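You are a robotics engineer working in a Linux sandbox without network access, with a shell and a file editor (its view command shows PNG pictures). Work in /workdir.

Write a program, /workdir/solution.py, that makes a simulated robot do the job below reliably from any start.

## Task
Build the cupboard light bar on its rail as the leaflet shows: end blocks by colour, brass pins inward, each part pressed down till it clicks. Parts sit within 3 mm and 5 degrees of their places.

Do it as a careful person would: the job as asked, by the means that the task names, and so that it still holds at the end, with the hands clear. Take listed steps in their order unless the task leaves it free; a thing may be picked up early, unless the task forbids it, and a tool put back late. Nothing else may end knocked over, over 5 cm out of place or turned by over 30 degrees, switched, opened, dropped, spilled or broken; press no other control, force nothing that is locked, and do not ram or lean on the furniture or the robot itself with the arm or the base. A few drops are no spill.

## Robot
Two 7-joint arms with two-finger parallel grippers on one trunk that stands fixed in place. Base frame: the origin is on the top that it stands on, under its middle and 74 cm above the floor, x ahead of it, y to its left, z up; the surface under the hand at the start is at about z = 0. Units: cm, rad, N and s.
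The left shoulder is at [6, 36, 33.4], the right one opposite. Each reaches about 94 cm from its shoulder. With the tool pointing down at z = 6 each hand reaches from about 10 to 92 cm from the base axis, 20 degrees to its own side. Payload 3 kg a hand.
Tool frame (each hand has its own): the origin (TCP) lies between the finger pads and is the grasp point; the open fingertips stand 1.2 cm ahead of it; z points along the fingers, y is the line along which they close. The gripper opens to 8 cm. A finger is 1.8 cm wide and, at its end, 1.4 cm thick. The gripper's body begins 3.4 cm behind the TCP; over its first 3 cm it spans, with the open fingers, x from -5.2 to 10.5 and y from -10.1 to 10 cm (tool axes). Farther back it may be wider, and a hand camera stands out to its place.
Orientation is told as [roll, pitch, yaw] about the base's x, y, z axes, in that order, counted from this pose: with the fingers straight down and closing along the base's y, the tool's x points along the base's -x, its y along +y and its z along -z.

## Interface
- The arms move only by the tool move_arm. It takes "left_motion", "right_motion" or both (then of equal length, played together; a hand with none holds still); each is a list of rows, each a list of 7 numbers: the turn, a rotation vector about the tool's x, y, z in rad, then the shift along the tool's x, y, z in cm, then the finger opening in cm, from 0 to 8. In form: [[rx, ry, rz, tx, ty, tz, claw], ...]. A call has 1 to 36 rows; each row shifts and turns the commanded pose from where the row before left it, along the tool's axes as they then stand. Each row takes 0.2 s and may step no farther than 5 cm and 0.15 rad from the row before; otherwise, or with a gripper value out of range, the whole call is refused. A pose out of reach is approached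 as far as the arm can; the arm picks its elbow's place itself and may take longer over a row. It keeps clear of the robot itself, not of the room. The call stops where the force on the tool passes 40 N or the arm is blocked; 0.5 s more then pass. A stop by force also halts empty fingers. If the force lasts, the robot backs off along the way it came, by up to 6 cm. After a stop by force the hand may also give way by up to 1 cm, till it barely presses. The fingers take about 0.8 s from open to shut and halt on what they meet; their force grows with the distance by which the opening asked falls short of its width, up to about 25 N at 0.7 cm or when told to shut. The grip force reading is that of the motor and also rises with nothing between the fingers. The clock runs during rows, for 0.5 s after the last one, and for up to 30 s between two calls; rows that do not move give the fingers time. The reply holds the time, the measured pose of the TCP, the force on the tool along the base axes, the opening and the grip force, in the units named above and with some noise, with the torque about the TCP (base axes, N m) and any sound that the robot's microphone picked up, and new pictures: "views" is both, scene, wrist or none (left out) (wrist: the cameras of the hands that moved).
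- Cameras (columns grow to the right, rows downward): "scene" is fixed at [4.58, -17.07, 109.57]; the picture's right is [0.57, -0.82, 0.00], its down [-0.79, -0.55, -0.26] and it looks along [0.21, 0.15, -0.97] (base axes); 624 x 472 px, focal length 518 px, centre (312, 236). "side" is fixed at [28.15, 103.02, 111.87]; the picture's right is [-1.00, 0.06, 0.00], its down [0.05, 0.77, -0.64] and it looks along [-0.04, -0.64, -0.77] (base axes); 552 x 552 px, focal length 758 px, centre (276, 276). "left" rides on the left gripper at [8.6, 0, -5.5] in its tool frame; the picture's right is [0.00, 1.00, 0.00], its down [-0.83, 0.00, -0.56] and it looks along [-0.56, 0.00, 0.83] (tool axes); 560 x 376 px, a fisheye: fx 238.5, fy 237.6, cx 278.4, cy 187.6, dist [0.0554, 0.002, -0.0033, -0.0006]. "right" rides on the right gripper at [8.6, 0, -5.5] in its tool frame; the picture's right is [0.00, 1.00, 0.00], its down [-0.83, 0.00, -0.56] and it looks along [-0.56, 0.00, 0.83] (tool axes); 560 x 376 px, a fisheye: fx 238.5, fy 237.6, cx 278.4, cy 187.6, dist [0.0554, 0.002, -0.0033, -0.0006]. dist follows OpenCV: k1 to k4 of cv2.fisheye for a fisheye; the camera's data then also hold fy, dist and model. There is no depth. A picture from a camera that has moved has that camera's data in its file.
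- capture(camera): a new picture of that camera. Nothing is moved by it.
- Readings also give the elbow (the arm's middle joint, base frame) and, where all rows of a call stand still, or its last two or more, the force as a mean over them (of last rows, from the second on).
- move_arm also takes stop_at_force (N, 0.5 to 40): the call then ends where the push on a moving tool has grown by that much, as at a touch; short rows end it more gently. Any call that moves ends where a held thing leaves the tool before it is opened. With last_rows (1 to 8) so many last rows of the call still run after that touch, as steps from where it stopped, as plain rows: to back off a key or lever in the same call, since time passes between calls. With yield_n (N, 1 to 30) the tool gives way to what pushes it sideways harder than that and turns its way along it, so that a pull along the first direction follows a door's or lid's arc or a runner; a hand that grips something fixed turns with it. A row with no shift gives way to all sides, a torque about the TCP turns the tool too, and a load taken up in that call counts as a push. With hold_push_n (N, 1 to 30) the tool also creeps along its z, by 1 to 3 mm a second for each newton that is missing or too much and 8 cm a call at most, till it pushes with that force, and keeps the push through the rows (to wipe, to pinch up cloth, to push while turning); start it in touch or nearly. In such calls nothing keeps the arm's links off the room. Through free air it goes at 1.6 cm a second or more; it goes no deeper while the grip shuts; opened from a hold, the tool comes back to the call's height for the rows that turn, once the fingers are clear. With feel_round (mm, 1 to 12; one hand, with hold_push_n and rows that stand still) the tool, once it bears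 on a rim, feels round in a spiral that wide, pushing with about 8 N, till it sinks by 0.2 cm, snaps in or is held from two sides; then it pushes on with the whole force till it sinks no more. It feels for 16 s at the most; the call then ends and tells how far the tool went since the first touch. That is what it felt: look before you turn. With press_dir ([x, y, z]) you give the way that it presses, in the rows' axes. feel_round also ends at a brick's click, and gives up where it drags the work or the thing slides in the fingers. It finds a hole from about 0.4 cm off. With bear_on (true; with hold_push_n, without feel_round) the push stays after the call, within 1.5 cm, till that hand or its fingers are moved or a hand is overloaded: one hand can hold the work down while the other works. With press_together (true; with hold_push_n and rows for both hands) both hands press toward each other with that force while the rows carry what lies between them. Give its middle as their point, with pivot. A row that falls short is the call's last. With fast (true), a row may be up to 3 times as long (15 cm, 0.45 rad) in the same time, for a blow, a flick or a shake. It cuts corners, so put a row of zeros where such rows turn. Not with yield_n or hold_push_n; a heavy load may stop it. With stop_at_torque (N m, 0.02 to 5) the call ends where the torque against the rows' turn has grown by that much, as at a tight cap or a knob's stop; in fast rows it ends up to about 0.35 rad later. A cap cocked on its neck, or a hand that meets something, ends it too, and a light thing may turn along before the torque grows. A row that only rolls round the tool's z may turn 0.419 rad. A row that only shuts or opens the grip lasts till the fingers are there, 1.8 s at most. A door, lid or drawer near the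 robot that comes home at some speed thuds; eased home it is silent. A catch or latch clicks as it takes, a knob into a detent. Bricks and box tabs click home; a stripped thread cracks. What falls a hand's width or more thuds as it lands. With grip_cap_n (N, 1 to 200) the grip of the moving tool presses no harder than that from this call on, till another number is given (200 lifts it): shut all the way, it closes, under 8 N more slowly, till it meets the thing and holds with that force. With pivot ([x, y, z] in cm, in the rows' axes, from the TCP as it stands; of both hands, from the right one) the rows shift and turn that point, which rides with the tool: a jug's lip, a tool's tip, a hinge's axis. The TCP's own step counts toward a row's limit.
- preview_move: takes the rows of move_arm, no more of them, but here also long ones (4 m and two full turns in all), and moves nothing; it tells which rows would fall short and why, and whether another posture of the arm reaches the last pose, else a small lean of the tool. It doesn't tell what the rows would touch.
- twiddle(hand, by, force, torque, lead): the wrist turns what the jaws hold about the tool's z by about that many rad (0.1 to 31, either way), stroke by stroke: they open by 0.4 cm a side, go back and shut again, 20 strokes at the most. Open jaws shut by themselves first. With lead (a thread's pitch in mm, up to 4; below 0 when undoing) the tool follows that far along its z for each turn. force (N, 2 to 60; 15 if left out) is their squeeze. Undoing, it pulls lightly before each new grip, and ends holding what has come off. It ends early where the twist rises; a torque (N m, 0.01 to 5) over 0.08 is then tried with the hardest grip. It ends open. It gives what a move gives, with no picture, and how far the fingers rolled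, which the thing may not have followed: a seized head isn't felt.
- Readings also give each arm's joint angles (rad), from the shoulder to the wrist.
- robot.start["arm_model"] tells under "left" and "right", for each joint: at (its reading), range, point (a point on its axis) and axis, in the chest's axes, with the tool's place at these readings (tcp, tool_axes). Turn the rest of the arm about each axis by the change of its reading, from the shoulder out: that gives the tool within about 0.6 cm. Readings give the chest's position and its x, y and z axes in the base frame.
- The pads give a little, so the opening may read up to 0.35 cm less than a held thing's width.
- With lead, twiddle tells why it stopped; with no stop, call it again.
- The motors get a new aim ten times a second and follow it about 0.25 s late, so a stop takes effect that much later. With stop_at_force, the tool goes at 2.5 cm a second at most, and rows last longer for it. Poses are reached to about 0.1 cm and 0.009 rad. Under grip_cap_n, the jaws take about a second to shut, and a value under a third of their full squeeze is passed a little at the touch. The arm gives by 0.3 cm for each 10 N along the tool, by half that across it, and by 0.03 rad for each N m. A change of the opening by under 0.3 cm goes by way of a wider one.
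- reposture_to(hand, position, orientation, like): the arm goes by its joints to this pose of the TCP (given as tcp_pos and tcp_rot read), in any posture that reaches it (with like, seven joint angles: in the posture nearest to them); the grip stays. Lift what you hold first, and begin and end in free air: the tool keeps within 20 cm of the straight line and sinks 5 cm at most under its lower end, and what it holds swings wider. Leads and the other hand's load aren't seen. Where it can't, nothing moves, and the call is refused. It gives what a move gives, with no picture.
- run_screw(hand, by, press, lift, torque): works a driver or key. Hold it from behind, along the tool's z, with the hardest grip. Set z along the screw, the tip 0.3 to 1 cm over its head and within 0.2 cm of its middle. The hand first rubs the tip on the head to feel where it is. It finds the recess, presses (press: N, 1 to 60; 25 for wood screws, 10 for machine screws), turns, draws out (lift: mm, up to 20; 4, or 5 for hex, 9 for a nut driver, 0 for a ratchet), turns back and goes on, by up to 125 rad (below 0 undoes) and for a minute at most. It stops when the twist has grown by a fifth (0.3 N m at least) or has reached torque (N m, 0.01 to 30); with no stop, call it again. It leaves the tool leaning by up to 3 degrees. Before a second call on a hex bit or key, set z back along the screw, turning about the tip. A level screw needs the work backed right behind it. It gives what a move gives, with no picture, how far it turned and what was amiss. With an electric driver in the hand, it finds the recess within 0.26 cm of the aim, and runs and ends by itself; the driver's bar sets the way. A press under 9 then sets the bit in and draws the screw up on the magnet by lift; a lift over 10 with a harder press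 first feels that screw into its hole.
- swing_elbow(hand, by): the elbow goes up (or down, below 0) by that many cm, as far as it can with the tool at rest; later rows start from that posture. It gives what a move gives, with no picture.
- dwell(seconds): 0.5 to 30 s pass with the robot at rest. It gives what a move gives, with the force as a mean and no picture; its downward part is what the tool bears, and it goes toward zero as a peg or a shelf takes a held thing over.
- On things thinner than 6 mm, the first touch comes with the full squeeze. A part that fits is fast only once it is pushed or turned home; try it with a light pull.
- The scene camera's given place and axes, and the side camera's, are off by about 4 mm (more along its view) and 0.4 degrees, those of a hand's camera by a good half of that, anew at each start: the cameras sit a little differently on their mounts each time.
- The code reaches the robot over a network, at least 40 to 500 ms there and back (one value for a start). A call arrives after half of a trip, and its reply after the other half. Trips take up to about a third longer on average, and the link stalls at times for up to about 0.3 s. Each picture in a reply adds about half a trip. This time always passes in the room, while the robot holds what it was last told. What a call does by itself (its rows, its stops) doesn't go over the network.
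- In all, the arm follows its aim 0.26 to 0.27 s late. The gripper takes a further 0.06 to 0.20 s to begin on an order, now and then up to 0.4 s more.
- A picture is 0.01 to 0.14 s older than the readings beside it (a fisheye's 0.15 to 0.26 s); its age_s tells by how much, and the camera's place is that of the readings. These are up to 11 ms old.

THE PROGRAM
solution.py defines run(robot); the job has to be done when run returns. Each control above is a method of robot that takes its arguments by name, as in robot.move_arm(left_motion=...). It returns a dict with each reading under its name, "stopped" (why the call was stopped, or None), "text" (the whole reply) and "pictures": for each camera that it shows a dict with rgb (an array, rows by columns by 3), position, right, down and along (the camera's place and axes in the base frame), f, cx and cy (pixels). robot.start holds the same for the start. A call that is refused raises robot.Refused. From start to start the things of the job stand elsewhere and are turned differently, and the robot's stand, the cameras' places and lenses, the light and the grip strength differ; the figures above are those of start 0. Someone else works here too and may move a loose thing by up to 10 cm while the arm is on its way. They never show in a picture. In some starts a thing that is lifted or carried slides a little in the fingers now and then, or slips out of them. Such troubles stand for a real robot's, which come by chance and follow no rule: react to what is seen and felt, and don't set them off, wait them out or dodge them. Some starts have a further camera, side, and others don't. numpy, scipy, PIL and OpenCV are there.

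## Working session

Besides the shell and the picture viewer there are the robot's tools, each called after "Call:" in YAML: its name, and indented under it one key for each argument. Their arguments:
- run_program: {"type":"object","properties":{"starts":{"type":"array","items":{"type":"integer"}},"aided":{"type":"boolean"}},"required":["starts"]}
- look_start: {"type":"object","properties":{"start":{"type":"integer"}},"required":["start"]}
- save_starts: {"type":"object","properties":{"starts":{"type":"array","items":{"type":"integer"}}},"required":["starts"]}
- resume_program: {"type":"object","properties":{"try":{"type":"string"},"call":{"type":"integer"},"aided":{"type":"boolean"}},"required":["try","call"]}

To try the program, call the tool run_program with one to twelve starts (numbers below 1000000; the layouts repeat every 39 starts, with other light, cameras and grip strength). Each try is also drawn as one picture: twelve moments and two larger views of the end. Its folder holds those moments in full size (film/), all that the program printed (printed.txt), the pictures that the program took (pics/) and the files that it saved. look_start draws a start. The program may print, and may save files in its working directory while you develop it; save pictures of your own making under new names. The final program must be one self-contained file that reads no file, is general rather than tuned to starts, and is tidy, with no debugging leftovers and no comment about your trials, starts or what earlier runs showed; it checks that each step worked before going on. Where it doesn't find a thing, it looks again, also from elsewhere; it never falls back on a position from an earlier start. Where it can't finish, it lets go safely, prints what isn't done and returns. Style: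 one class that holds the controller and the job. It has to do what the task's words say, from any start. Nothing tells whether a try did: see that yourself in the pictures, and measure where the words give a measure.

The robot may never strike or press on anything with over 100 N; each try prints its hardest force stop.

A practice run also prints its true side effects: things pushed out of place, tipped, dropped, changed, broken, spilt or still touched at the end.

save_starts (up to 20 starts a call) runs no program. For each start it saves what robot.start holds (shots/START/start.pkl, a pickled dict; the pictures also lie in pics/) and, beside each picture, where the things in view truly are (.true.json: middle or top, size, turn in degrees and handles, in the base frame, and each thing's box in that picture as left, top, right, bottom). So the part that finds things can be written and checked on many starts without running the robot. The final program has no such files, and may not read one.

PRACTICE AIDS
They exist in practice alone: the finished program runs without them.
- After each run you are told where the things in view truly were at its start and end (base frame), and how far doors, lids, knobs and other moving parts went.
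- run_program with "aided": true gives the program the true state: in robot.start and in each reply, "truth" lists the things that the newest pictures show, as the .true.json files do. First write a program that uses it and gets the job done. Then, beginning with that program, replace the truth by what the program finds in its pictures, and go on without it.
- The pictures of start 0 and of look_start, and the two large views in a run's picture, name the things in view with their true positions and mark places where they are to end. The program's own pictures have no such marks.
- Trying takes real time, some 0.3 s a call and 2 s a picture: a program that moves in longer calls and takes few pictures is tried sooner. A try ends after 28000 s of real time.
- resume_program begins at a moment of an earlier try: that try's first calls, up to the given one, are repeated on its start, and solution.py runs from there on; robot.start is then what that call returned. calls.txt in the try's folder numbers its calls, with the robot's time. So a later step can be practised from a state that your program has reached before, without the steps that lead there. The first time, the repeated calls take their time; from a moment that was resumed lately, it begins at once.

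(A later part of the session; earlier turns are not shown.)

```bash
cd /workdir/runs; for s in 1 5 8 10 12 14; do echo "=== $s"; grep -vE "^  (meas|before|press 12.*CLICK|pre |[0-9]+ heard snap)" 014_start$s/log.txt | grep -v "SEATED" | awk '/plan/{p=$0; if(index($0,"cost")){split($0,a,"cost "); if(a[2]+0>9) print; else last=$0}; next} /SETBACK/{print "   (last easy:" last ")"} {print}' | cut -c1-260 | head -24; done
```

```text
=== 1
66 survey #1 views 14 found 15 kept 15 seated 0 wall 74.5 rail [29.06  0.99] -90.2 sup 0.74 goal False cpu 36
  press 12 [-0.01  0.06  0.62]  [-0.1, -0.8, 2.3]
  354 REPLY ['the right tool went since the first touch: [-0.1, -0.04, -0.56]', 'stopped in row 3 (right hand): it sank and bears again, or is held from two sides; the commanded pose is now the measured one']
  press feel [ 0.05 -0.07  0.04]  [0.6, 0.2, 0.1]
   (last easy:433 plan link [ 39.4 -24.2] -> [ 29.  -18.5   1.9] left cost 8.6 grip [-0.   0.   1.8] [0.   0.   3.14] q [ 1.2  0.8 -0.2  1.6  0.2  0.8  0.3])
  472 SETBACK there is no way to take the link left (array([ 29.03, -18.39,   9.25]), 2.59)
557 survey #33 views 18 found 5 kept 5 seated 10 wall 74.5 rail [29.04  1.54] -90.0 sup 0.78 goal False cpu 89
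   (last easy:433 plan link [ 39.4 -24.2] -> [ 29.  -18.5   1.9] left cost 8.6 grip [-0.   0.   1.8] [0.   0.   3.14] q [ 1.2  0.8 -0.2  1.6  0.2  0.8  0.3])
  557 SETBACK there is no way to take the link left (array([43.06,  1.52, 33.73]), 8.02)
665 survey #34 views 18 found 5 kept 5 seated 10 wall 74.5 rail [29.05  1.54] -90.0 sup 0.80 goal False cpu 115
   (last easy:433 plan link [ 39.4 -24.2] -> [ 29.  -18.5   1.9] left cost 8.6 grip [-0.   0.   1.8] [0.   0.   3.14] q [ 1.2  0.8 -0.2  1.6  0.2  0.8  0.3])
  665 SETBACK there is no way to take the link left (array([43.06,  1.5 , 33.76]), 8.02)
=== 5
74 survey #1 views 14 found 16 kept 15 seated 0 wall 75.5 rail [28.53  5.44] -90.0 sup 0.76 goal False cpu 37
280 plan sensor block [ 19.  -21.8] -> [ 36.  -14.7   0. ] left cost 9.5 grip [ 0.  -0.   1.8] [ 0.    0.   -1.57] q [ 1.3  0.5  0.1  2.1 -0.1  0.6 -1.1]
438 plan link [ 56.2 -24.8] -> [28.5 -4.8  1.9] left cost 10.0 grip [-0.4  0.   1.8] [-0.  0.  0.] q [ 0.9  1.2 -0.   0.9  0.   1.1  1.6]
473 plan link [36.1 40.3] -> [36.  25.2  0. ] left cost 18.0 grip [ 0.  -0.   2.1] [ 0.    0.7  -1.92] q [ 0.2  0.2 -0.1  2.7 -0.6  0.9 -0.3]
   (last easy:506 plan link [36.1 25.2] -> [28.5 25.2  1.9] right cost 3.0 grip [0.  0.  1.8] [0. 0. 0.] q [ 1.3  0.8 -0.2  1.7  0.2  0.7  0.2])
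  518 SETBACK the link lies another way round right (array([35.95, 25.13,  7.31]), 2.61)
588 survey #32 views 14 found 6 kept 6 seated 9 wall 75.0 rail [28.58  5.16] -90.0 sup 0.81 goal False cpu 89
644 plan link [11.3 25. ] -> [36.  23.1  0. ] right cost 30.5 grip [ 1.5 -1.1  2. ] [ 0.   -0.38  1.22] q [ 1.3  0.5  0.2  2.2  0.1  0.  -0.4]
  644 it found no way there; nothing moved
  652 REPLY ["right hand out of reach, approached as far as the arm can: row 29 (row 29: the arm would meet the robot's body; short by 0.5 cm and 0.105 rad)"]
   (last easy:588 plan link [36.1 25.2] -> [28.6 15.2  1.9] right cost 2.6 grip [0.  0.  1.8] [0.   0.   3.14] q [ 0.8  0.8  0.4  1.6 -0.4  0.8 -2.9])
  652 SETBACK the arm did not get through right (array([13.89, 24.18,  7.27]), 2.63)
720 survey #36 views 14 found 5 kept 5 seated 10 wall 75.0 rail [28.57  5.15] -90.0 sup 0.82 goal False cpu 116
720 plan link [11.3 25. ] -> [36.  23.1  0. ] right cost 30.6 grip [ 1.5 -1.1  2. ] [-0.   -0.38  1.22] q [ 1.3  0.5  0.1  2.2  0.1  0.  -0.4]
  720 it found no way there; nothing moved
  747 REPLY ["right hand out of reach, approached as far as the arm can: row 30 (row 30: the arm would meet the robot's body; short by 1.3 cm and 0.035 rad)"]
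   (last easy:588 plan link [36.1 25.2] -> [28.6 15.2  1.9] right cost 2.6 grip [0.  0.  1.8] [0.   0.   3.14] q [ 0.8  0.8  0.4  1.6 -0.4  0.8 -2.9])
  747 SETBACK the arm did not get through right (array([14.01, 24.38,  7.95]), 7.96)
814 survey #37 views 14 found 5 kept 5 seated 10 wall 75.0 rail [28.56  5.16] -90.0 sup 0.82 goal False cpu 137
814 plan link [11.3 25. ] -> [36.  23.2  0. ] right cost 30.6 grip [ 1.5 -1.1  2. ] [-0.   -0.38  1.22] q [ 1.3  0.5  0.1  2.2  0.1  0.  -0.4]
  814 it found no way there; nothing moved
  839 REPLY ["right hand out of reach, approached as far as the arm can: row 30 (row 30: the arm would meet the robot's body; short by 1.1 cm and 0.017 rad)"]
   (last easy:588 plan link [36.1 25.2] -> [28.6 15.2  1.9] right cost 2.6 grip [0.  0.  1.8] [0.   0.   3.14] q [ 0.8  0.8  0.4  1.6 -0.4  0.8 -2.9])
  839 SETBACK the arm did not get through right (array([14.09, 24.36,  7.89]), 7.96)
=== 8
65 survey #1 views 14 found 15 kept 15 seated 0 wall 74.5 rail [28.48  5.52] -90.0 sup 0.74 goal False cpu 36
  110 REPLY ['stopped in row 2 (right hand): the held thing left the tool; the commanded pose is now the measured one']
   (last easy:65 plan lamp [37.8  2.9] -> [28.5 -9.5  0.5] right cost 4.1 grip [0.  0.  1.8] [0. 0. 0.] q [ 1.   0.4 -0.1  2.4  0.1  0.4 -0.4])
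  110 SETBACK the lamp is not in the hand right (array([37.97,  2.62,  5.89]), 0.0)
171 survey #3 views 14 found 15 kept 15 seated 0 wall 75.0 rail [28.48  5.52] -90.0 sup 0.75 goal False cpu 68
295 plan lamp [ 8.6 20.6] -> [38.  19.4  0. ] right cost 11.3 grip [-3.   0.   1.8] [0.   0.   0.35] q [ 1.   0.5  0.5  2.2 -0.5  0.5  0.9]
  295 it found no way there; nothing moved
  301 REPLY ['right hand out of reach, approached as far as the arm can: row 12 (row 12: the arm would meet the other arm; short by 1.6 cm and 0.035 rad)']
   (last easy:263 plan lamp [42.7 13.9] -> [28.4 10.5  0.5] right cost 2.1 grip [-0.   0.   1.8] [0.   0.   3.14] q [ 1.3  0.6 -0.4  1.9  0.4  0.6  0.9])
  301 SETBACK the arm did not get through right (array([12.38, 17.13, 10.17]), 3.65)
362 survey #13 views 14 found 12 kept 12 seated 3 wall 75.0 rail [28.45  5.34] -90.0 sup 0.84 goal False cpu 103
362 plan lamp [ 8.6 20.6] -> [38.  19.3  0. ] right cost 11.3 grip [-3.   0.   1.8] [0.   0.   0.35] q [ 1.   0.5  0.5  2.2 -0.5  0.5  0.8]
  362 it found no way there; nothing moved
  391 REPLY ['right hand out of reach, approached as far as the arm can: row 27 (row 27: the arm would meet the other arm; short by 0.4 cm and 0.017 rad)']
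   (last easy:263 plan lamp [42.7 13.9] -> [28.4 10.5  0.5] right cost 2.1 grip [-0.   0.   1.8] [0.   0.   3.14] q [ 1.3  0.6 -0.4  1.9  0.4  0.6  0.9])
  391 SETBACK the arm did not get through right (array([15.15, 16.71,  9.48]), 8.03)
450 survey #14 views 14 found 12 kept 12 seated 3 wall 75.0 rail [28.45  5.34] -90.0 sup 0.83 goal False cpu 132
450 plan lamp [ 8.6 20.6] -> [38.  19.3  0. ] right cost 11.3 grip [-3.  -0.   1.8] [0.   0.   0.35] q [ 1.   0.5  0.5  2.2 -0.5  0.5  0.8]
  450 it found no way there; nothing moved
  480 REPLY ['right hand out of reach, approached as far as the arm can: row 27 (row 27: the arm would meet the other arm; short by 0.4 cm and 0.017 rad)']
   (last easy:263 plan lamp [42.7 13.9] -> [28.4 10.5  0.5] right cost 2.1 grip [-0.   0.   1.8] [0.   0.   3.14] q [ 1.3  0.6 -0.4  1.9  0.4  0.6  0.9])
  480 SETBACK the arm did not get through right (array([15.24, 16.78,  9.47]), 8.03)
=== 10
71 survey #1 views 14 found 15 kept 15 seated 0 wall 74.5 rail [28.73 19.33] -88.0 sup 0.75 goal False cpu 29
  111 REPLY ['stopped in row 1 (right hand): the held thing left the tool; the commanded pose is now the measured one']
   (last easy:71 plan lamp [37.9  3.8] -> [29.2  4.3  0.5] right cost 2.7 grip [0.  0.  1.8] [0. 0. 0.] q [ 0.9  0.4  0.   2.4 -0.   0.4 -0.8])
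  111 SETBACK the lamp is not in the hand right (array([37.84,  3.7 ,  5.99]), 0.01)
178 survey #3 views 14 found 15 kept 15 seated 0 wall 74.5 rail [28.73 19.33] -88.0 sup 0.75 goal False cpu 59
   (last easy:272 plan lamp [38.1  3.8] -> [28.6 24.4  0.5] right cost 5.1 grip [0.  0.  1.8] [0.   0.   3.14] q [-0.2  0.7  1.   2.3 -1.   0.7 -3.2])
  310 SETBACK there is no way to take the lamp right (array([28.61, 24.18,  7.79]), 3.64)
375 survey #13 views 14 found 12 kept 12 seated 3 wall 74.5 rail [28.7  19.23] -88.0 sup 0.84 goal False cpu 89
   (last easy:272 plan lamp [38.1  3.8] -> [28.6 24.4  0.5] right cost 5.1 grip [0.  0.  1.8] [0.   0.   3.14] q [-0.2  0.7  1.   2.3 -1.   0.7 -3.2])
  375 SETBACK there is no way to take the lamp right (array([ 42.71, -12.81,  33.75]), 7.98)
459 survey #14 views 14 found 12 kept 12 seated 3 wall 74.5 rail [28.7  19.22] -87.9 sup 0.84 goal False cpu 116
   (last easy:272 plan lamp [38.1  3.8] -> [28.6 24.4  0.5] right cost 5.1 grip [0.  0.  1.8] [0.   0.   3.14] q [-0.2  0.7  1.   2.3 -1.   0.7 -3.2])
  459 SETBACK there is no way to take the lamp right (array([ 42.74, -12.81,  33.84]), 7.98)
=== 12
66 survey #1 views 14 found 15 kept 15 seated 0 wall 74.0 rail [27.58 11.82] 89.3 sup 0.75 goal False cpu 28
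  182 REPLY ['stopped in row 13 (left hand): the held thing left the tool; the commanded pose is now the measured one']
   (last easy:158 plan lamp [46.4 34.2] -> [27.6 16.9  0.5] left cost 6.6 grip [0. 0. 2.] [-0.    0.25 -0.  ] q [ 0.4  0.2 -0.3  2.7  1.   0.3  1.1])
  182 SETBACK the lamp is not in the hand left (array([38.73, 27.15,  6.21]), 0.0)
248 survey #9 views 14 found 12 kept 12 seated 2 wall 76.5 rail [27.55 11.8 ] 89.3 sup 0.82 goal False cpu 62
248 plan lamp [11.5  2.9] -> [27.6 16.8  0.5] right cost 10.1 grip [ 1.5 -0.   2. ] [0.   0.25 0.  ] q [ 1.4  0.2  0.1  2.5 -0.   0.6 -0. ]
   (last easy:158 plan lamp [46.4 34.2] -> [27.6 16.9  0.5] left cost 6.6 grip [0. 0. 2.] [-0.    0.25 -0.  ] q [ 0.4  0.2 -0.3  2.7  1.   0.3  1.1])
  305 SETBACK no lamp is in sight right (array([27.83, 18.21,  8.03]), 3.65)
368 survey #13 views 14 found 11 kept 11 seated 3 wall 76.5 rail [27.5  11.73] 89.2 sup 0.83 goal False cpu 87
   (last easy:158 plan lamp [46.4 34.2] -> [27.6 16.9  0.5] left cost 6.6 grip [0. 0. 2.] [-0.    0.25 -0.  ] q [ 0.4  0.2 -0.3  2.7  1.   0.3  1.1])
  368 SETBACK no lamp is in sight right (array([ 41.54, -20.25,  33.8 ]), 8.0)
450 survey #14 views 14 found 11 kept 11 seated 3 wall 76.5 rail [27.5  11.74] 89.2 sup 0.84 goal False cpu 109
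   (last easy:158 plan lamp [46.4 34.2] -> [27.6 16.9  0.5] left cost 6.6 grip [0. 0. 2.] [-0.    0.25 -0.  ] q [ 0.4  0.2 -0.3  2.7  1.   0.3  1.1])
  450 SETBACK no lamp is in sight right (array([ 41.54, -20.29,  33.73]), 8.0)
=== 14
68 survey #1 views 14 found 15 kept 15 seated 0 wall 74.5 rail [29.28 18.5 ] -89.4 sup 0.75 goal False cpu 28
  106 REPLY ['stopped in row 3 (right hand): the held thing left the tool; the commanded pose is now the measured one']
   (last easy:68 plan lamp [36.5  2.3] -> [29.4  3.5  0.5] right cost 2.7 grip [-0.   0.   1.8] [ 0.  0. -0.] q [ 0.9  0.3 -0.   2.4  0.   0.4 -0.7])
  106 SETBACK the lamp is not in the hand right (array([36.04,  2.3 ,  5.93]), 0.0)
168 survey #3 views 14 found 14 kept 14 seated 0 wall 75.0 rail [29.27 18.5 ] -89.4 sup 0.76 goal False cpu 57
   (last easy:223 plan lamp [38.9 22.8] -> [29.3 13.5  0.5] right cost 1.9 grip [ 0.  -0.   1.8] [-0.  0. -0.] q [ 1.1  0.7 -0.   1.7  0.   0.7 -0.5])
  255 SETBACK there is no way to take the lamp right (array([29.42, 13.55,  7.82]), 3.61)
316 survey #10 views 14 found 12 kept 12 seated 2 wall 75.0 rail [29.32 18.44] -89.4 sup 0.83 goal False cpu 86
   (last easy:223 plan lamp [38.9 22.8] -> [29.3 13.5  0.5] right cost 1.9 grip [ 0.  -0.   1.8] [-0.  0. -0.] q [ 1.1  0.7 -0.   1.7  0.   0.7 -0.5])
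  316 SETBACK there is no way to take the lamp right (array([ 43.34, -13.59,  33.8 ]), 8.03)
396 survey #11 views 14 found 12 kept 12 seated 2 wall 75.0 rail [29.31 18.42] -89.4 sup 0.82 goal False cpu 111
   (last easy:223 plan lamp [38.9 22.8] -> [29.3 13.5  0.5] right cost 1.9 grip [ 0.  -0.   1.8] [-0.  0. -0.] q [ 1.1  0.7 -0.   1.7  0.   0.7 -0.5])
  396 SETBACK there is no way to take the lamp right (array([ 43.33, -13.53,  33.77]), 8.03)
```

```bash
cd /workdir; ls; ls dev runs; wc -l dev/*.py solution.py; cat dev/motion.py
```

```text
dev
pics
runs
shots
solution.py
start0
dev:
a.png
b.png
base.py
build.py
calib.py
dbg.py
exp3.py
gaps.py
h_fine.py
h_survey.py
job.py
kin.py
motion.py
plan.py
replay.py
scenes0.png
scenes18.png
scenes27.png
scenes36.png
scenes9.png
sight.py
sol_v1_debug.py
tclose.py
tplan.py
tsight.py
util.py
vis.py
z1.py
z2.py
z3.py
z4.py
z5.py
z6.py

runs:
003_start0
004_start0
005_start4
006_start0
006_start23
007_start0
008_start0
008_start6
009_start16
009_start21
009_start22
009_start23
009_start26
009_start35
010_start4
011_start21
011_start4
012_start21
013_start4
014_start1
014_start10
014_start11
014_start12
014_start13
014_start14
014_start2
014_start3
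014_start5
014_start7
014_start8
014_start9
    42 dev/base.py
    21 dev/build.py
    53 dev/calib.py
    48 dev/dbg.py
   110 dev/exp3.py
    12 dev/gaps.py
    28 dev/h_fine.py
    31 dev/h_survey.py
   250 dev/job.py
    23 dev/kin.py
   327 dev/motion.py
   198 dev/plan.py
    19 dev/replay.py
   400 dev/sight.py
  1157 dev/sol_v1_debug.py
    40 dev/tclose.py
    56 dev/tplan.py
    32 dev/tsight.py
    58 dev/util.py
   118 dev/vis.py
    17 dev/z1.py
    31 dev/z2.py
    25 dev/z3.py
     7 dev/z4.py
     3 dev/z5.py
    10 dev/z6.py
  1215 solution.py
  4331 total
from itertools import chain, islice, product
from types import SimpleNamespace

import cv2
import numpy as np
from scipy import ndimage
from scipy.spatial.transform import Rotation

HANDS = ('left', 'right')
SIDE = {'left': 1, 'right': -1}
DOWN = np.diag([-1., 1., -1., 1.])
CAMERA = np.array([8.6, 0, -5.5])
CLUTTER_HEIGHT = 29.0
CELL = 0.5

HAND_BALLS = np.array(
    [(0, y, -5.5, 2.2) for y in np.linspace(-8.1, 8.1, 7)]
    + [(0, y, -8.7, 2.7) for y in np.linspace(-7.5, 7.5, 5)]
    + [(x, y, -4.2, 0.85) for x in (-1.2, 1.2) for y in (-9.5, 9.5)]
    + [(-3.7, 0, -5.5, 2.0), (-3.7, 0, -7.2, 2.0), (9, 0, -6.2, 2.1), (5.5, 0, -8, 1.2),
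       (0, -5.3, -13, 3.6), (0, 0, -13, 4.5), (0, 0, -19, 4.6), (0, 0, -25, 4.6)])
FINGER_BALLS = np.array([(-0.3, 0.7, 0.5, 0.75), (0.3, 0.7, 0.5, 0.75), (0, 0.8, -0.7, 1.0), (0, 1.5, -2.3, 1.2)])
ARM_BALLS = ((1, 2, 0.5, 7), (1, 2, 1, 7), (3, 3, 0, 7.5), (3, 4, 0.3, 7), (3, 4, 0.55, 6), (3, 4, 0.8, 6), (4, 4, 0, 6))
POSTURES = np.array([(0, 0.3, 0, 2.3, 0, 0.6)] + [np.multiply(q, (s, 1, s, 1, s, 1)) for s in (1, -1) for q in (
    (0.6, 0.5, -0.6, 2.3, 0.4, 0.6), (1.2, 0.9, -1.1, 2.4, 0.9, 0.9), (1.4, 1.3, -1.4, 2.5, 1.3, 1.2))])


def pose(x=0., y=0., z=0., roll=0., pitch=0., yaw=0.):
    values = np.stack(np.broadcast_arrays(x, y, z, roll, pitch, yaw), -1).astype(float)
    out = np.zeros(values.shape[:-1] + (4, 4))
    out[..., :3, :3] = Rotation.from_euler('xyz', values[..., 3:].reshape(-1, 3)).as_matrix().reshape(out[..., :3, :3].shape)
    out[..., :3, 3], out[..., 3, 3] = values[..., :3], 1
    return out


def apply(frame, points):
    return points @ np.swapaxes(frame[..., :3, :3], -1, -2) + frame[..., None, :3, 3]


def heading(frame):
    return np.arctan2(frame[..., 1, 0], frame[..., 0, 0])


def wrap(angle):
    return (angle + np.pi) % (2 * np.pi) - np.pi


def raised(frame, by):
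    return pose(z=by) @ frame


def require(condition, otherwise):
    if not condition:
        raise RuntimeError(otherwise)


def debug(*args):
    pass


class Motion:
    def __init__(self, robot):
        self.robot = robot
        self.reply = robot.start
        self.arms = {hand: self.read_arm(hand) for hand in HANDS}
        for hand, arm in self.arms.items():
            arm.rest = self.postures(hand, (pose(30, 50 * SIDE[hand], 55) @ DOWN)[None])[0][0]
        self.aim = {hand: self.tool(hand) for hand in HANDS}
        self.opening = {hand: 8.0 for hand in HANDS}
        self.busy = None
        self.wall = 60.0
        self.field = None
        self.clicked = False

    def read_arm(self, hand):
        model = self.reply['arm_model'][hand]
        chest = pose(*self.reply['chest position'])
        chest[:3, :3] = np.transpose(self.reply['chest axes'])
        tool = pose(*model['tcp'])
        tool[:3, :3] = np.transpose(model['tool_axes'])
        axes = np.array(model['axis']) @ chest[:3, :3].T
        axes /= np.linalg.norm(axes, axis=1, keepdims=True)
        low, high = np.transpose(model['range'])
        return SimpleNamespace(at=np.array(model['at']), low=low, high=high, axes=axes,
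                               points=apply(chest, np.array(model['point'])), tool=chest @ tool)

    def tool(self, hand):
        return pose(*self.reply[hand + '_tcp_pos'], *self.reply[hand + '_tcp_rot']) @ DOWN

    def joints(self, hand):
        return np.array(self.reply[hand + '_joint angles'])

    def forward(self, hand, q):
        arm = self.arms[hand]
        frame = np.tile(np.eye(4), (len(q), 1, 1))
        points, axes = [], []
        for point, axis, angle in zip(arm.points, arm.axes, (q - arm.at).T):
            points.append(frame[:, :3, :3] @ point + frame[:, :3, 3])
            axes.append(frame[:, :3, :3] @ axis)
            step = np.tile(np.eye(4), (len(q), 1, 1))
            step[:, :3, :3] = Rotation.from_rotvec(angle[:, None] * axis).as_matrix()
            step[:, :3, 3] = point - step[:, :3, :3] @ point
            frame = frame @ step
        return frame @ arm.tool, np.stack(points, 1), np.stack(axes, 1)

    def inverse(self, hand, q, goal, steps):
        arm = self.arms[hand]
        for step in range(steps + 1):
            tool, points, axes = self.forward(hand, q)
            turn = Rotation.from_matrix(goal[..., :3, :3] @ tool[:, :3, :3].transpose(0, 2, 1)).as_rotvec()
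            error = np.hstack([(goal[..., :3, 3] - tool[:, :3, 3]) / 30, turn])
            if step == steps:
                return q, np.linalg.norm(error, axis=1) < 0.004
            jacobian = np.dstack([np.cross(axes, tool[:, None, :3, 3] - points) / 30, axes])
            change = (jacobian @ np.linalg.solve(jacobian.transpose(0, 2, 1) @ jacobian + 1e-4 * np.eye(6), error[..., None]))[..., 0]
            change /= np.maximum(1, abs(change).max(1, keepdims=True) / 0.4)
            q = np.clip(q + change, arm.low + 0.02, arm.high - 0.02)

    def postures(self, hand, goals):
        arm = self.arms[hand]
        goals = np.repeat(goals, len(POSTURES), 0)
        bearing = np.arctan2(*(goals[:, 1::-1, 3] - arm.points[0, 1::-1]).T)
        middle = (arm.low[6] + arm.high[6]) / 2
        q = np.zeros((len(goals), 7))
        q[:, :6] = np.tile(POSTURES, (len(goals) // len(POSTURES), 1))
        q[:, 0] += bearing * arm.axes[0, 2]
        tool, _, axes = self.forward(hand, q)
        q[:, 6] = middle + wrap((heading(goals @ DOWN) - heading(tool @ DOWN)) * np.sign(axes[:, 6, 2]) - middle)
        return self.inverse(hand, np.clip(q, arm.low, arm.high), goals, 14)

    def follow(self, hand, q, path):
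        track, good = [], True
        for index in range(path.shape[-3]):
            q, reached = self.inverse(hand, q, path[..., index, :, :], 3)
            track.append(q)
            good = good & reached
        return np.stack(track, 1), good

    def strain(self, hand, q):
        arm = self.arms[hand]
        margin = np.minimum(q - arm.low, arm.high - q)
        margin[..., 3] = np.minimum(margin[..., 3] * 2, q[..., 3] - 0.55)
        twist = 0.3 * abs(q[..., 4]) + 0.8 * q[..., 2] ** 2 + 5 * np.maximum(0, abs(q[..., 2]) - 1.6)
        return 2 * (np.maximum(0, 0.35 - margin).max(-1) / 0.25) ** 2 + 4 * np.maximum(0, q[..., 3] - 2.7) + twist

    def hand_balls(self, tool, opening):
        balls = np.vstack([FINGER_BALLS, FINGER_BALLS * (1, -1, 1, 1), HAND_BALLS])
        slide = np.outer(np.repeat((0.5, -0.5, 0), (len(FINGER_BALLS), len(FINGER_BALLS), len(HAND_BALLS))), (0, 1, 0))
        return apply(tool, balls[:, :3] + np.multiply.outer(opening, slide)), balls[:, 3]

    def arm_balls(self, points):
        centres = np.stack([points[:, a] * (1 - s) + points[:, b] * s for a, b, s, _ in ARM_BALLS], 1)
        return centres, np.array([ball[3] for ball in ARM_BALLS])

    def room_gap(self, points):
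        if self.field is None:
            gap = points[..., 2] - CLUTTER_HEIGHT
        else:
            cells = np.moveaxis((points - self.corner) / CELL, -1, 0)
            gap = ndimage.map_coordinates(self.field, cells, order=1, mode='nearest')
            gap = np.maximum(gap, points[..., 2] - CLUTTER_HEIGHT)
        return np.minimum(gap, self.wall - points[..., 0])

    def body_gap(self, points):
        x, y, z = np.moveaxis(points, -1, 0)
        gaps = [np.hypot(x, y) - 3.8, np.maximum(np.maximum(x - 7.8, abs(y) - 3.2), z - 5)]
        for arm in self.arms.values():
            bx, by, bz = arm.points[0]
            gaps.append(np.hypot(np.hypot(x - bx, y - by), np.maximum(0, z - bz)) - np.interp(z, (13, 17), (10.0, 8.0)))
        return np.min(gaps, 0)

    def hand_gaps(self, tool, opening):
        centres, radii = self.hand_balls(tool, opening)
        return (self.room_gap(centres) - radii).min(-1), (self.body_gap(centres) - radii).min(-1)

    def gaps(self, hand, q, opening, with_hand=True):
        tool, points, _ = self.forward(hand, q.reshape(-1, 7))
        room, body = self.hand_gaps(tool, opening) if with_hand else (np.inf, np.inf)
        centres, radii = self.arm_balls(points)
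        room = np.minimum(room, (np.minimum(self.room_gap(centres), centres[..., 2]) - radii).min(-1))
        body = np.minimum(body, (self.body_gap(centres[:, 4:]) - radii[4:]).min(-1) + 1.5)
        body = np.minimum(body, (np.linalg.norm(centres[..., :2], axis=-1) - 3.8 - radii).min(-1))
        other, wrist = HANDS[hand == 'left'], np.array([[0, 0, -7.], [0, 0, -20.]])
        parked, points, _ = self.forward(other, self.arms[other].rest[None])
        away, sizes = np.vstack([self.arm_balls(points)[0][0], apply(parked[0], wrist)]), np.r_[radii, 11, 6]
        centres = np.concatenate([centres, apply(tool, wrist)], 1)
        apart = np.linalg.norm(centres[:, :, None] - away, axis=-1) - sizes - sizes[:, None]
        return room.reshape(q.shape[:-1]), np.minimum(body, apart.min((1, 2))).reshape(q.shape[:-1])

    def rows(self, hand, path, step, turn_step=0.14):
        rows, now = [], self.aim[hand]
        for goal in path:
            turn = Rotation.from_matrix(now[:3, :3].T @ goal[:3, :3]).as_rotvec()
            shift = goal[:3, 3] - now[:3, 3]
            count = int(max(np.linalg.norm(shift) / step, np.linalg.norm(turn) / turn_step)) + 1
            for index in range(count):
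                axes = now[:3, :3] @ Rotation.from_rotvec(turn * index / count).as_matrix()
                rows.append([*(turn / count).tolist(), *(shift @ axes / count).tolist(), self.opening[hand]])
            now = goal
        return rows

    def note(self, reply):
        self.reply = reply
        sounds = str(reply.get('heard'))
        if 'snap' in sounds or 'pop' in sounds:
            self.clicked = sounds.rfind('snap') > sounds.rfind('pop')
        debug(self, reply)

    def move(self, hand, path, step=4.0, rest=0, **options):
        """Takes the tool through these poses on straight lines; tells whether it got to the last."""
        rows = self.rows(hand, path, step) + [[0.] * 6 + [self.opening[hand]]] * rest
        for first in range(0, len(rows), 36):
            self.note(self.robot.move_arm(**{hand + '_motion': rows[first:first + 36]}, views='none', **options))
            if self.reply['stopped'] or 'out of reach' in self.reply['text']:
                self.aim[hand] = self.tool(hand)
                return False
        self.aim[hand] = path[-1] if len(path) else self.aim[hand]
        return True

    def set_fingers(self, hand, opening):
        self.opening[hand] = float(min(opening, 8))
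        self.move(hand, [], rest=2)

    def feel_for_seat(self, hand):
        """Pushes straight down and feels round in a small spiral till what the hand holds sinks in."""
        self.move(hand, [], rest=3, hold_push_n=20, feel_round=4, press_dir=(-self.aim[hand][2, :3]).tolist())
        self.aim[hand] = self.tool(hand)

    def can_follow(self, hand, path):
        rows = self.rows(hand, path, np.inf, np.inf)
        return 'fall short' not in self.robot.preview_move(**{hand + '_motion': rows})['text']

    def reposture(self, hand, goal, like):
        angles = Rotation.from_matrix((goal @ DOWN)[:3, :3]).as_euler('xyz')
        try:
            self.note(self.robot.reposture_to(hand=hand, position=goal[:3, 3].tolist(), orientation=angles.tolist(), like=like.tolist()))
        except self.robot.Refused as error:
            debug(self, error)
            return False
        self.aim[hand] = self.tool(hand) if self.reply['stopped'] else goal
        return True

    def swing(self, hand, q):
        """Goes to a posture on a straight line of the joints."""
        line = self.forward(hand, np.linspace(self.joints(hand), q, 16))[0]
        if not self.reposture(hand, line[-1], q):
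            require(self.move(hand, line[1:]), 'the arm did not get through')
        require(not self.reply['stopped'], 'the arm was stopped on its way')

    def settle(self, hand, goal):
        """A short, exact step; going by the joints leaves less offset than going by rows."""
        if self.reposture(hand, goal, self.inverse(hand, self.joints(hand)[None], goal, 5)[0][0]):
            return
        self.move(hand, [goal], step=1, rest=2)
        for _ in range(3):
            self.move(hand, [pose(*0.7 * (goal - self.tool(hand))[:3, 3]) @ self.aim[hand]])

    def rises(self, hand, q, room):
        """This posture and those straight above it to which the hand can rise with so much room, and their heights."""
        tool = self.forward(hand, q[None])[0][0]
        stops, lifts = [q], [0]
        for lift in np.subtract((12, 22, CLUTTER_HEIGHT + 7, CLUTTER_HEIGHT + 16), tool[2, 3]):
            if lift > 2:
                track, good = self.follow(hand, stops[-1][None], raised(tool, np.linspace(lifts[-1], lift, 6)))
                if not good[0] or self.gaps(hand, track, self.opening[hand])[0].min() < room:
                    break
                stops.append(track[0, -1])
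                lifts.append(lift)
        return np.array(stops), np.array(lifts)

    def way(self, hand, start, goal):
        """A clear way between two postures: straight up by so much, by the joints through these stops, and straight down."""
        room, body = (gap.min() - 0.3 for gap in self.gaps(hand, np.stack([start, goal]), self.opening[hand]))

        def price(sources, targets):
            line = np.linspace(sources[:, None], targets, 30, axis=2)
            free, apart = (gap.min(-1) for gap in self.gaps(hand, line, self.opening[hand]))
            free = np.minimum(free, self.forward(hand, line.reshape(-1, 7))[0][:, 2, 3].reshape(line.shape[:3]).min(-1) - 4)
            cost = 20 * np.maximum(0, 3 - free) + 20 * np.maximum(0, -apart) + abs(line[:, :, 0] - line[:, :, -1]).max(-1) / 4
            return np.where((free > min(room, 1)) & (apart > min(body, 0) - 1), cost, np.inf)

        (ups, up), (downs, down) = self.rises(hand, start, min(room, 0.3)), self.rises(hand, goal, min(room, 0.3))
        vias = self.arms[hand].rest + np.outer((0, -0.6, -1.2, 0.6), np.eye(7)[0]) * SIDE[hand] * self.arms[hand].axes[0, 2]
        vias[:, 6] = (start[6] + goal[6]) / 2
        cost = np.dstack([price(ups, downs), price(ups, vias)[:, None] + price(downs, vias) + 1.5]) + (up[:, None, None] + down[:, None]) / 30
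        if np.isfinite(cost.min()):
            first, last, via = np.unravel_index(cost.argmin(), cost.shape)
            return up[first], [*vias[max(via - 1, 0):via], downs[last]], down[last]

    def travel(self, hand, goal):
        """Takes an empty hand to a posture, over all that stands in the way; tells whether there was a way."""
        if self.busy not in (None, hand):
            self.park(self.busy)
        way = self.way(hand, self.joints(hand), goal)
        debug(self, 'way', hand, goal, way)
        if way:
            up, stops, down = way
            self.busy = hand
            require(not up or self.move(hand, [raised(self.aim[hand], up)]), 'the hand could not rise')
            for q in stops:
                self.swing(hand, q)
            require(not down or self.move(hand, [raised(self.aim[hand], -down)]), 'the hand could not come down')
        return bool(way)

    def park(self, hand):
        self.busy = hand
        if not self.travel(hand, self.arms[hand].rest):
            self.move(hand, [raised(self.aim[hand], max(0, CLUTTER_HEIGHT + 12 - self.aim[hand][2, 3]))])
            self.swing(hand, self.arms[hand].rest)
        self.busy = None

    def vantage(self, eye, facing):
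        """A hand and a posture that put its camera near this point, looking down; None if there is none."""
        choices = list(product((0, 0.8, -0.8, 1.6, -1.6), (0, 5, 10), (0, 6, -6)))
        turn, dx, dy = np.transpose(choices)
        dx = dx * np.sign(35 - eye[0])
        goals = pose(eye[0] + dx, eye[1] + dy, eye[2], pitch=-0.35, yaw=facing + turn) @ DOWN @ pose(*-CAMERA)
        best = (np.inf,)
        for hand in HANDS:
            q, good = self.postures(hand, goals)
            room, body = self.gaps(hand, q, 8)
            cost = 2 * abs(turn) + np.hypot(dx, dy) / 3 + np.maximum(0, -goals[:, 1, 3] * SIDE[hand]) / 5
            cost = np.repeat(cost, len(POSTURES)) + self.strain(hand, q) - SIDE[hand] * np.clip(eye[1], -20, 20) / 20
            cost[~good | (room < 2.5) | (body < 2)] = np.inf
            if cost.min() < best[0]:
                best = (cost.min(), hand, q[cost.argmin()])
        return best[1:] or None
```

```bash
cd /workdir; cat dev/plan.py
```

```text
from sight import *
#--
ENTRY = {'lamp': 0.6, 'power block': 0.6, 'sensor block': 0.6, 'link': 0.8, 'cover': 1.4}
TIP_HEIGHT = {'cover': 1.0, 'rail': 0.2}
PLAY = 0.9
CARRY_HEIGHT = 4.1
LOOK_HEIGHT = 5.5


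def shortfall(gap, least, wanted):
    """The price of a clearance: nothing from the wanted one up, endless below the least."""
    return np.where(gap < least, np.inf, 6 * (np.maximum(0, wanted - gap) / (wanted - least)) ** 2)


def cheapest(cost, count):
    order = np.argsort(cost)[:count]
    return order[np.isfinite(cost[order])]


class Plan(Sight):
    def __init__(self, robot):
        super().__init__(robot)
        self.shunned = []

    def outline(self, kind):
        length, width, _ = SIZE[kind]
        return np.array([(x, y, 0.6) for x in np.linspace(-length, length, int(length) + 2) for y in (-width, width)])

    def grips(self, kind, awkward):
        """Ways to take a thing. Each has the tool's pose in the thing's frame before and after the fingers have
        drawn it to their middle, the opening to come with, the width between the pads, and a price."""
        length, width, _ = SIZE[kind]
        loose = awkward and kind != 'rail'
        turn, slide, pitch, roll, skew, side = np.array(list(product(
            (0, 2, 1, -1) if loose and length < 3.6 else (0, 2), (0, 1, -1, 2, -2) if awkward else (0, 1, -1),
            (0, 0.25, -0.2, 0.5) + (0.7, -0.38) * loose, (0,) + (0.15, -0.15) * loose,
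            (0,) + (0.35, -0.35) * loose, (0,) + (1, -1) * loose))).T
        half, other = np.where(turn % 2, length, width), np.where(turn % 2, width, length)
        span = half / np.cos(skew) + 1.2 * abs(np.tan(skew))
        opening = np.where(side, 8, 2 * span + PLAY)
        tips = np.array(list(product((-0.9, 0.9), (-1, 1), (1.2,)))) * np.c_[opening * 0 + 1, opening / 2 + 1.4, opening * 0 + 1][:, None]
        lean = pose(roll=roll, pitch=pitch) @ DOWN
        height = np.where(roll, 0.2, TIP_HEIGHT.get(kind, 0.6)) - apply(lean, tips)[..., 2].min(1)
        base = pose(z=height, yaw=turn * np.pi / 2) @ pose(slide * (other * 0.3 if kind != 'rail' else 5))
        price = 1.2 * abs(slide) + 7 * abs(pitch) + 40 * abs(roll) + 2 * (turn % 2) + 12 * abs(skew) + 5 * abs(side)
        keep = (opening <= 8) & ~((side != 0) & ((roll != 0) | (span > 2.8)))
        before = base @ pose(yaw=skew) @ pose(y=side * (3.55 - span)) @ lean
        return before[keep], (base @ lean)[keep], opening[keep], 2 * half[keep], price[keep]

    def stance_cost(self, tools, openings, but):
        """The price of the room that the hand has in these poses; the things named in but don't count."""
        centres, radii = self.hand_balls(tools, openings)
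        room, body = self.hand_gaps(tools, openings)
        things = np.full(room.shape, 9.)
        for thing in self.loose + [self.rail]:
            if not any(thing is one for one in but):
                near = self.box_gap(thing, tools[..., :3, 3]) < 15
                things[near] = np.minimum(things[near], (self.box_gap(thing, centres[near]) - radii).min(-1))
        table = (centres[..., 8:, 2] - radii[8:]).min(-1)
        return shortfall(room, 0.3, 3) + shortfall(body, 0.1, 2) + shortfall(things, -0.1, 0.6) + shortfall(table, 0.4, 1.5)

    def posture_cost(self, hand, q):
        room, body = self.gaps(hand, q, 4, with_hand=False)
        return self.strain(hand, q) + shortfall(room, 0.2, 2) + shortfall(body, -0.3, 1.5)

    def reach_cost(self, hand, tools):
        q, good = self.postures(hand, tools)
        cost = np.where(good, self.posture_cost(hand, q), np.inf).reshape(len(tools), -1).min(1)
        return cost + np.maximum(0, -tools[:, 1, 3] * SIDE[hand] - 8) / 20

    def blind_cost(self, tools):
        """Along a bare stretch of the rail the camera finds nothing to measure from."""
        marks = np.array([-23, 23] + [part.place[0, 3] for part in self.seated])
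        camera = (np.linalg.inv(self.rail.pose) @ tools @ np.r_[CAMERA, 1])[..., 0]
        return 5.0 * (abs(camera[..., None] - marks).min(-1) > 5)

    def pairings(self, hand, thing, goals, prices, awkward):
        """Grips and goals for a thing, priced by the two ends of the way alone."""
        before, after, openings, widths, cost = self.grips(thing.kind, awkward)
        picks = thing.pose @ before
        cost = cost + self.stance_cost(picks, openings, [thing])
        cost += sum(6 * (np.linalg.norm(picks - pick, axis=(1, 2)) < 2) for other, pick in self.shunned if other == hand)
        chosen = cheapest(cost, 200)
        cost[chosen] += self.reach_cost(hand, picks[chosen]) if len(chosen) else 0
        for index in chosen[cheapest(cost[chosen], 14)]:
            drops = goals @ after[index]
            total = cost[index] + prices + np.linalg.norm((drops - picks[index])[:, :2, 3], axis=-1) / 30 + 0.7 * (hand != self.busy)
            total += self.stance_cost(drops, widths[index] + PLAY, [thing] + [self.rail] * (not awkward)) + (0 if awkward else self.blind_cost(drops))
            for goal in cheapest(total, 6):
                yield SimpleNamespace(cost=total[goal], hand=hand, thing=thing, pick=picks[index], grip=after[index],
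                                      opening=openings[index], width=widths[index], goal=goals[goal])

    def routes(self, plan):
        """The plan with its best way through the air, once for either sense of the turn."""
        along = np.linspace(0, 1, 28)
        start = plan.pick @ np.linalg.inv(plan.grip)
        turn = wrap(heading(plan.goal) - heading(start))
        line = start[:2, 3] + along[:, None] * (plan.goal - start)[:2, 3]
        dragged = plan.thing is self.rail
        choices = [(0, 0, 0.)] if dragged else product((0, 3, -3, 7, -7, 13), (0, 0.25), (0, 7))
        bulge, delay, extra = np.array(list(choices)).T[..., None]
        swell = np.minimum(1, 5 * np.minimum(along, 1 - along))
        for angle in (turn, turn - 2 * np.pi * np.sign(turn)):
            if abs(angle) > (1 if dragged else 5):
                continue
            frames = pose(line[:, 0] + bulge * swell, line[:, 1], (0.05 if dragged else CARRY_HEIGHT) + extra * swell,
                          yaw=heading(start) + angle * ramp(along, delay, 1 - delay))
            room, body = (gap.min(-1) for gap in self.hand_gaps(frames @ plan.grip, plan.width))
            load = apply(frames, self.outline(plan.thing.kind))
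            room = np.minimum(room, self.room_gap(load).min((1, 2)))
            over_rail = (abs(apply(np.linalg.inv(self.rail.pose), frames[..., :3, 3])[..., 1]) < 4).mean(1) * np.linalg.norm(line[-1] - line[0])
            cost = shortfall(room, 0.3, 2.5) + shortfall(body, 0.1, 1.5) + (abs(bulge) / 10 + extra / 2 + delay / 2)[:, 0] + over_rail / 10
            if np.isfinite(cost.min()):
                yield SimpleNamespace(**{**vars(plan), 'route': frames[cost.argmin()] @ plan.grip, 'cost': plan.cost + cost.min() + abs(angle) / 3})

    def with_postures(self, hand, plans):
        """Completes plans by the posture in which the arm best follows their way; drops those that it can't follow."""
        paths = np.array([[raised(plan.pick, LOOK_HEIGHT), plan.pick, *plan.route, plan.goal @ plan.grip] for plan in plans])
        starts, costs = [], []
        for sense in (1, -1):
            q, good = self.postures(hand, paths[:, ::sense][:, 0])
            start, cost = np.zeros_like(q), np.full(len(q), np.inf)
            if good.any():
                track, followed = self.follow(hand, q[good], np.repeat(paths[:, ::sense], len(POSTURES), 0)[good])
                start[good], cost[good] = track[:, ::sense][:, 0], np.where(followed, self.posture_cost(hand, track).max(1), np.inf)
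            starts.append(start.reshape(len(plans), -1, 7))
            costs.append(cost.reshape(len(plans), -1))
        for plan, start, cost in zip(plans, np.hstack(starts), np.hstack(costs)):
            if np.isfinite(cost.min()):
                plan.posture, plan.cost = start[cost.argmin()], plan.cost + cost.min() - plan.reach
                yield plan

    def plans(self, things, goals, prices=0, awkward=False):
        """Plans that carry one of the things to one of the goals, the cheapest first."""
        queue, ready = [], []
        for hand in HANDS:
            pairings = [plan for thing in things for plan in self.pairings(hand, thing, goals, prices, awkward)]
            pairings = sorted(pairings, key=lambda plan: plan.cost)[:120]
            for plan, reach in zip(pairings, self.reach_cost(hand, np.array([plan.goal @ plan.grip for plan in pairings])) if pairings else ()):
                plan.reach, plan.cost = reach / 2, plan.cost + reach
                queue += [plan] * bool(np.isfinite(reach))
        queue = sorted(queue, key=lambda plan: plan.cost)[:96]
        while queue:
            batch, queue = [routed for plan in queue[:12] for routed in self.routes(plan)], queue[12:]
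            for hand in {plan.hand for plan in batch}:
                ready += self.with_postures(hand, [plan for plan in batch if plan.hand == hand])
            ready.sort(key=lambda plan: plan.cost)
            while ready and (not queue or ready[0].cost < queue[0].cost + 3):
                yield ready.pop(0)

    def free_places(self, kind):
        places = [pose(u, 0, z, yaw=yaw) for u, z, yaw in PLACES[kind]]
        return [place for place in places if not any(part.kind == kind and abs(part.place[0, 3] - place[0, 3]) < 1 for part in self.seated)]

    def leeway(self, place):
        """The way along the rail (1, -1 or 0) in which a part that comes down between the lamps has no neighbour."""
        apart = np.array([place[0, 3] - part.place[0, 3] for part in self.seated if part.kind == 'lamp'])
        return np.sign(apart[(abs(apart) > 6) & (abs(apart) < 11)]).sum()

    def mounting_plans(self, parts):
        kind = parts[0].kind
        places = np.array([place @ pose(yaw=flip) for place in self.free_places(kind) for flip in (0, np.pi)[:1 if 'block' in kind else 2]])
        return self.plans(parts, self.rail.pose @ places, np.array([2.0 * (kind == 'lamp' and not self.leeway(place)) for place in places]))

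    def shifting_plans(self, parts, rail):
        """Plans that lay a part on a free spot of the table, clear of the rail also in this pose, where it is easy to take."""
        kind = parts[0].kind
        middle = self.rail.pose[1, 3]
        x, y, yaw = np.meshgrid(np.arange(14, self.wall - 15, 2.), middle + np.arange(-36, 37, 2.), np.arange(8) * np.pi / 4)
        spots = pose(x.ravel(), y.ravel(), yaw=yaw.ravel())
        rims = apply(spots, self.outline(kind))
        gaps = [self.box_gap(thing, rims) for thing in self.loose + [self.rail, rail]] + [self.room_gap(rims) - 1]
        spots = spots[np.min(gaps, (0, 2)) > 2.3]
        prices = np.minimum(self.stance_cost(spots[:, None] @ pose(z=2, yaw=np.array([0, np.pi])) @ DOWN, 5, []), 8).sum(1)
        prices += sum(np.maximum(0, 32 - np.linalg.norm(spots[:, :2, 3] - arm.points[0, :2], axis=1)) / 3 for arm in self.arms.values())
        targets = np.array([(rail.pose @ place)[:2, 3] for place in self.free_places(kind)])
        prices += np.linalg.norm(spots[:, None, :2, 3] - targets, axis=-1).min(1) / 10
        best = cheapest(prices, 120)
        return self.plans(parts, spots[best], prices[best], awkward=True)

    def rail_cost(self, frames):
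        """For poses of the rail, the price of the room that the hand has at the tightest of the places still free."""
        grips = pose(z=2, yaw=np.array([0, np.pi])) @ DOWN
        places = np.array([place for kind in PLACES for place in self.free_places(kind)])
        room, body = self.hand_gaps(frames[:, None, None] @ places[:, None] @ grips, 4)
        tight = (np.maximum(0, 2 - room) + np.maximum(0, 2 - body)).min(2).max(1)
        rims = apply(frames, self.outline('rail'))
        return tight + 3 * np.maximum(0, 1.5 - np.minimum(self.room_gap(rims), self.body_gap(rims)).min(1))

    def better_rail_pose(self):
        """Where to draw the rail to if it lies too near the robot or the clutter for the hand; None if it lies well."""
        now = self.rail_cost(self.rail.pose[None])[0]
        if now < 1.2:
            return None
        shifts = np.array([shift for shift in product(np.arange(-4.4, 4.5, 0.8), np.arange(-3, 3.1, 1.5), np.arange(-0.3, 0.31, 0.05)) if np.hypot(*shift[:2]) < 4.5])
        frames = pose(*(self.rail.pose[:2, 3] + shifts[:, :2]).T, yaw=heading(self.rail.pose) + shifts[:, 2])
        cost = self.rail_cost(frames) + np.hypot(*shifts[:, :2].T) / 15 + abs(shifts[:, 2])
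        return frames[cost.argmin()] if cost.min() < now - 0.4 else None
```

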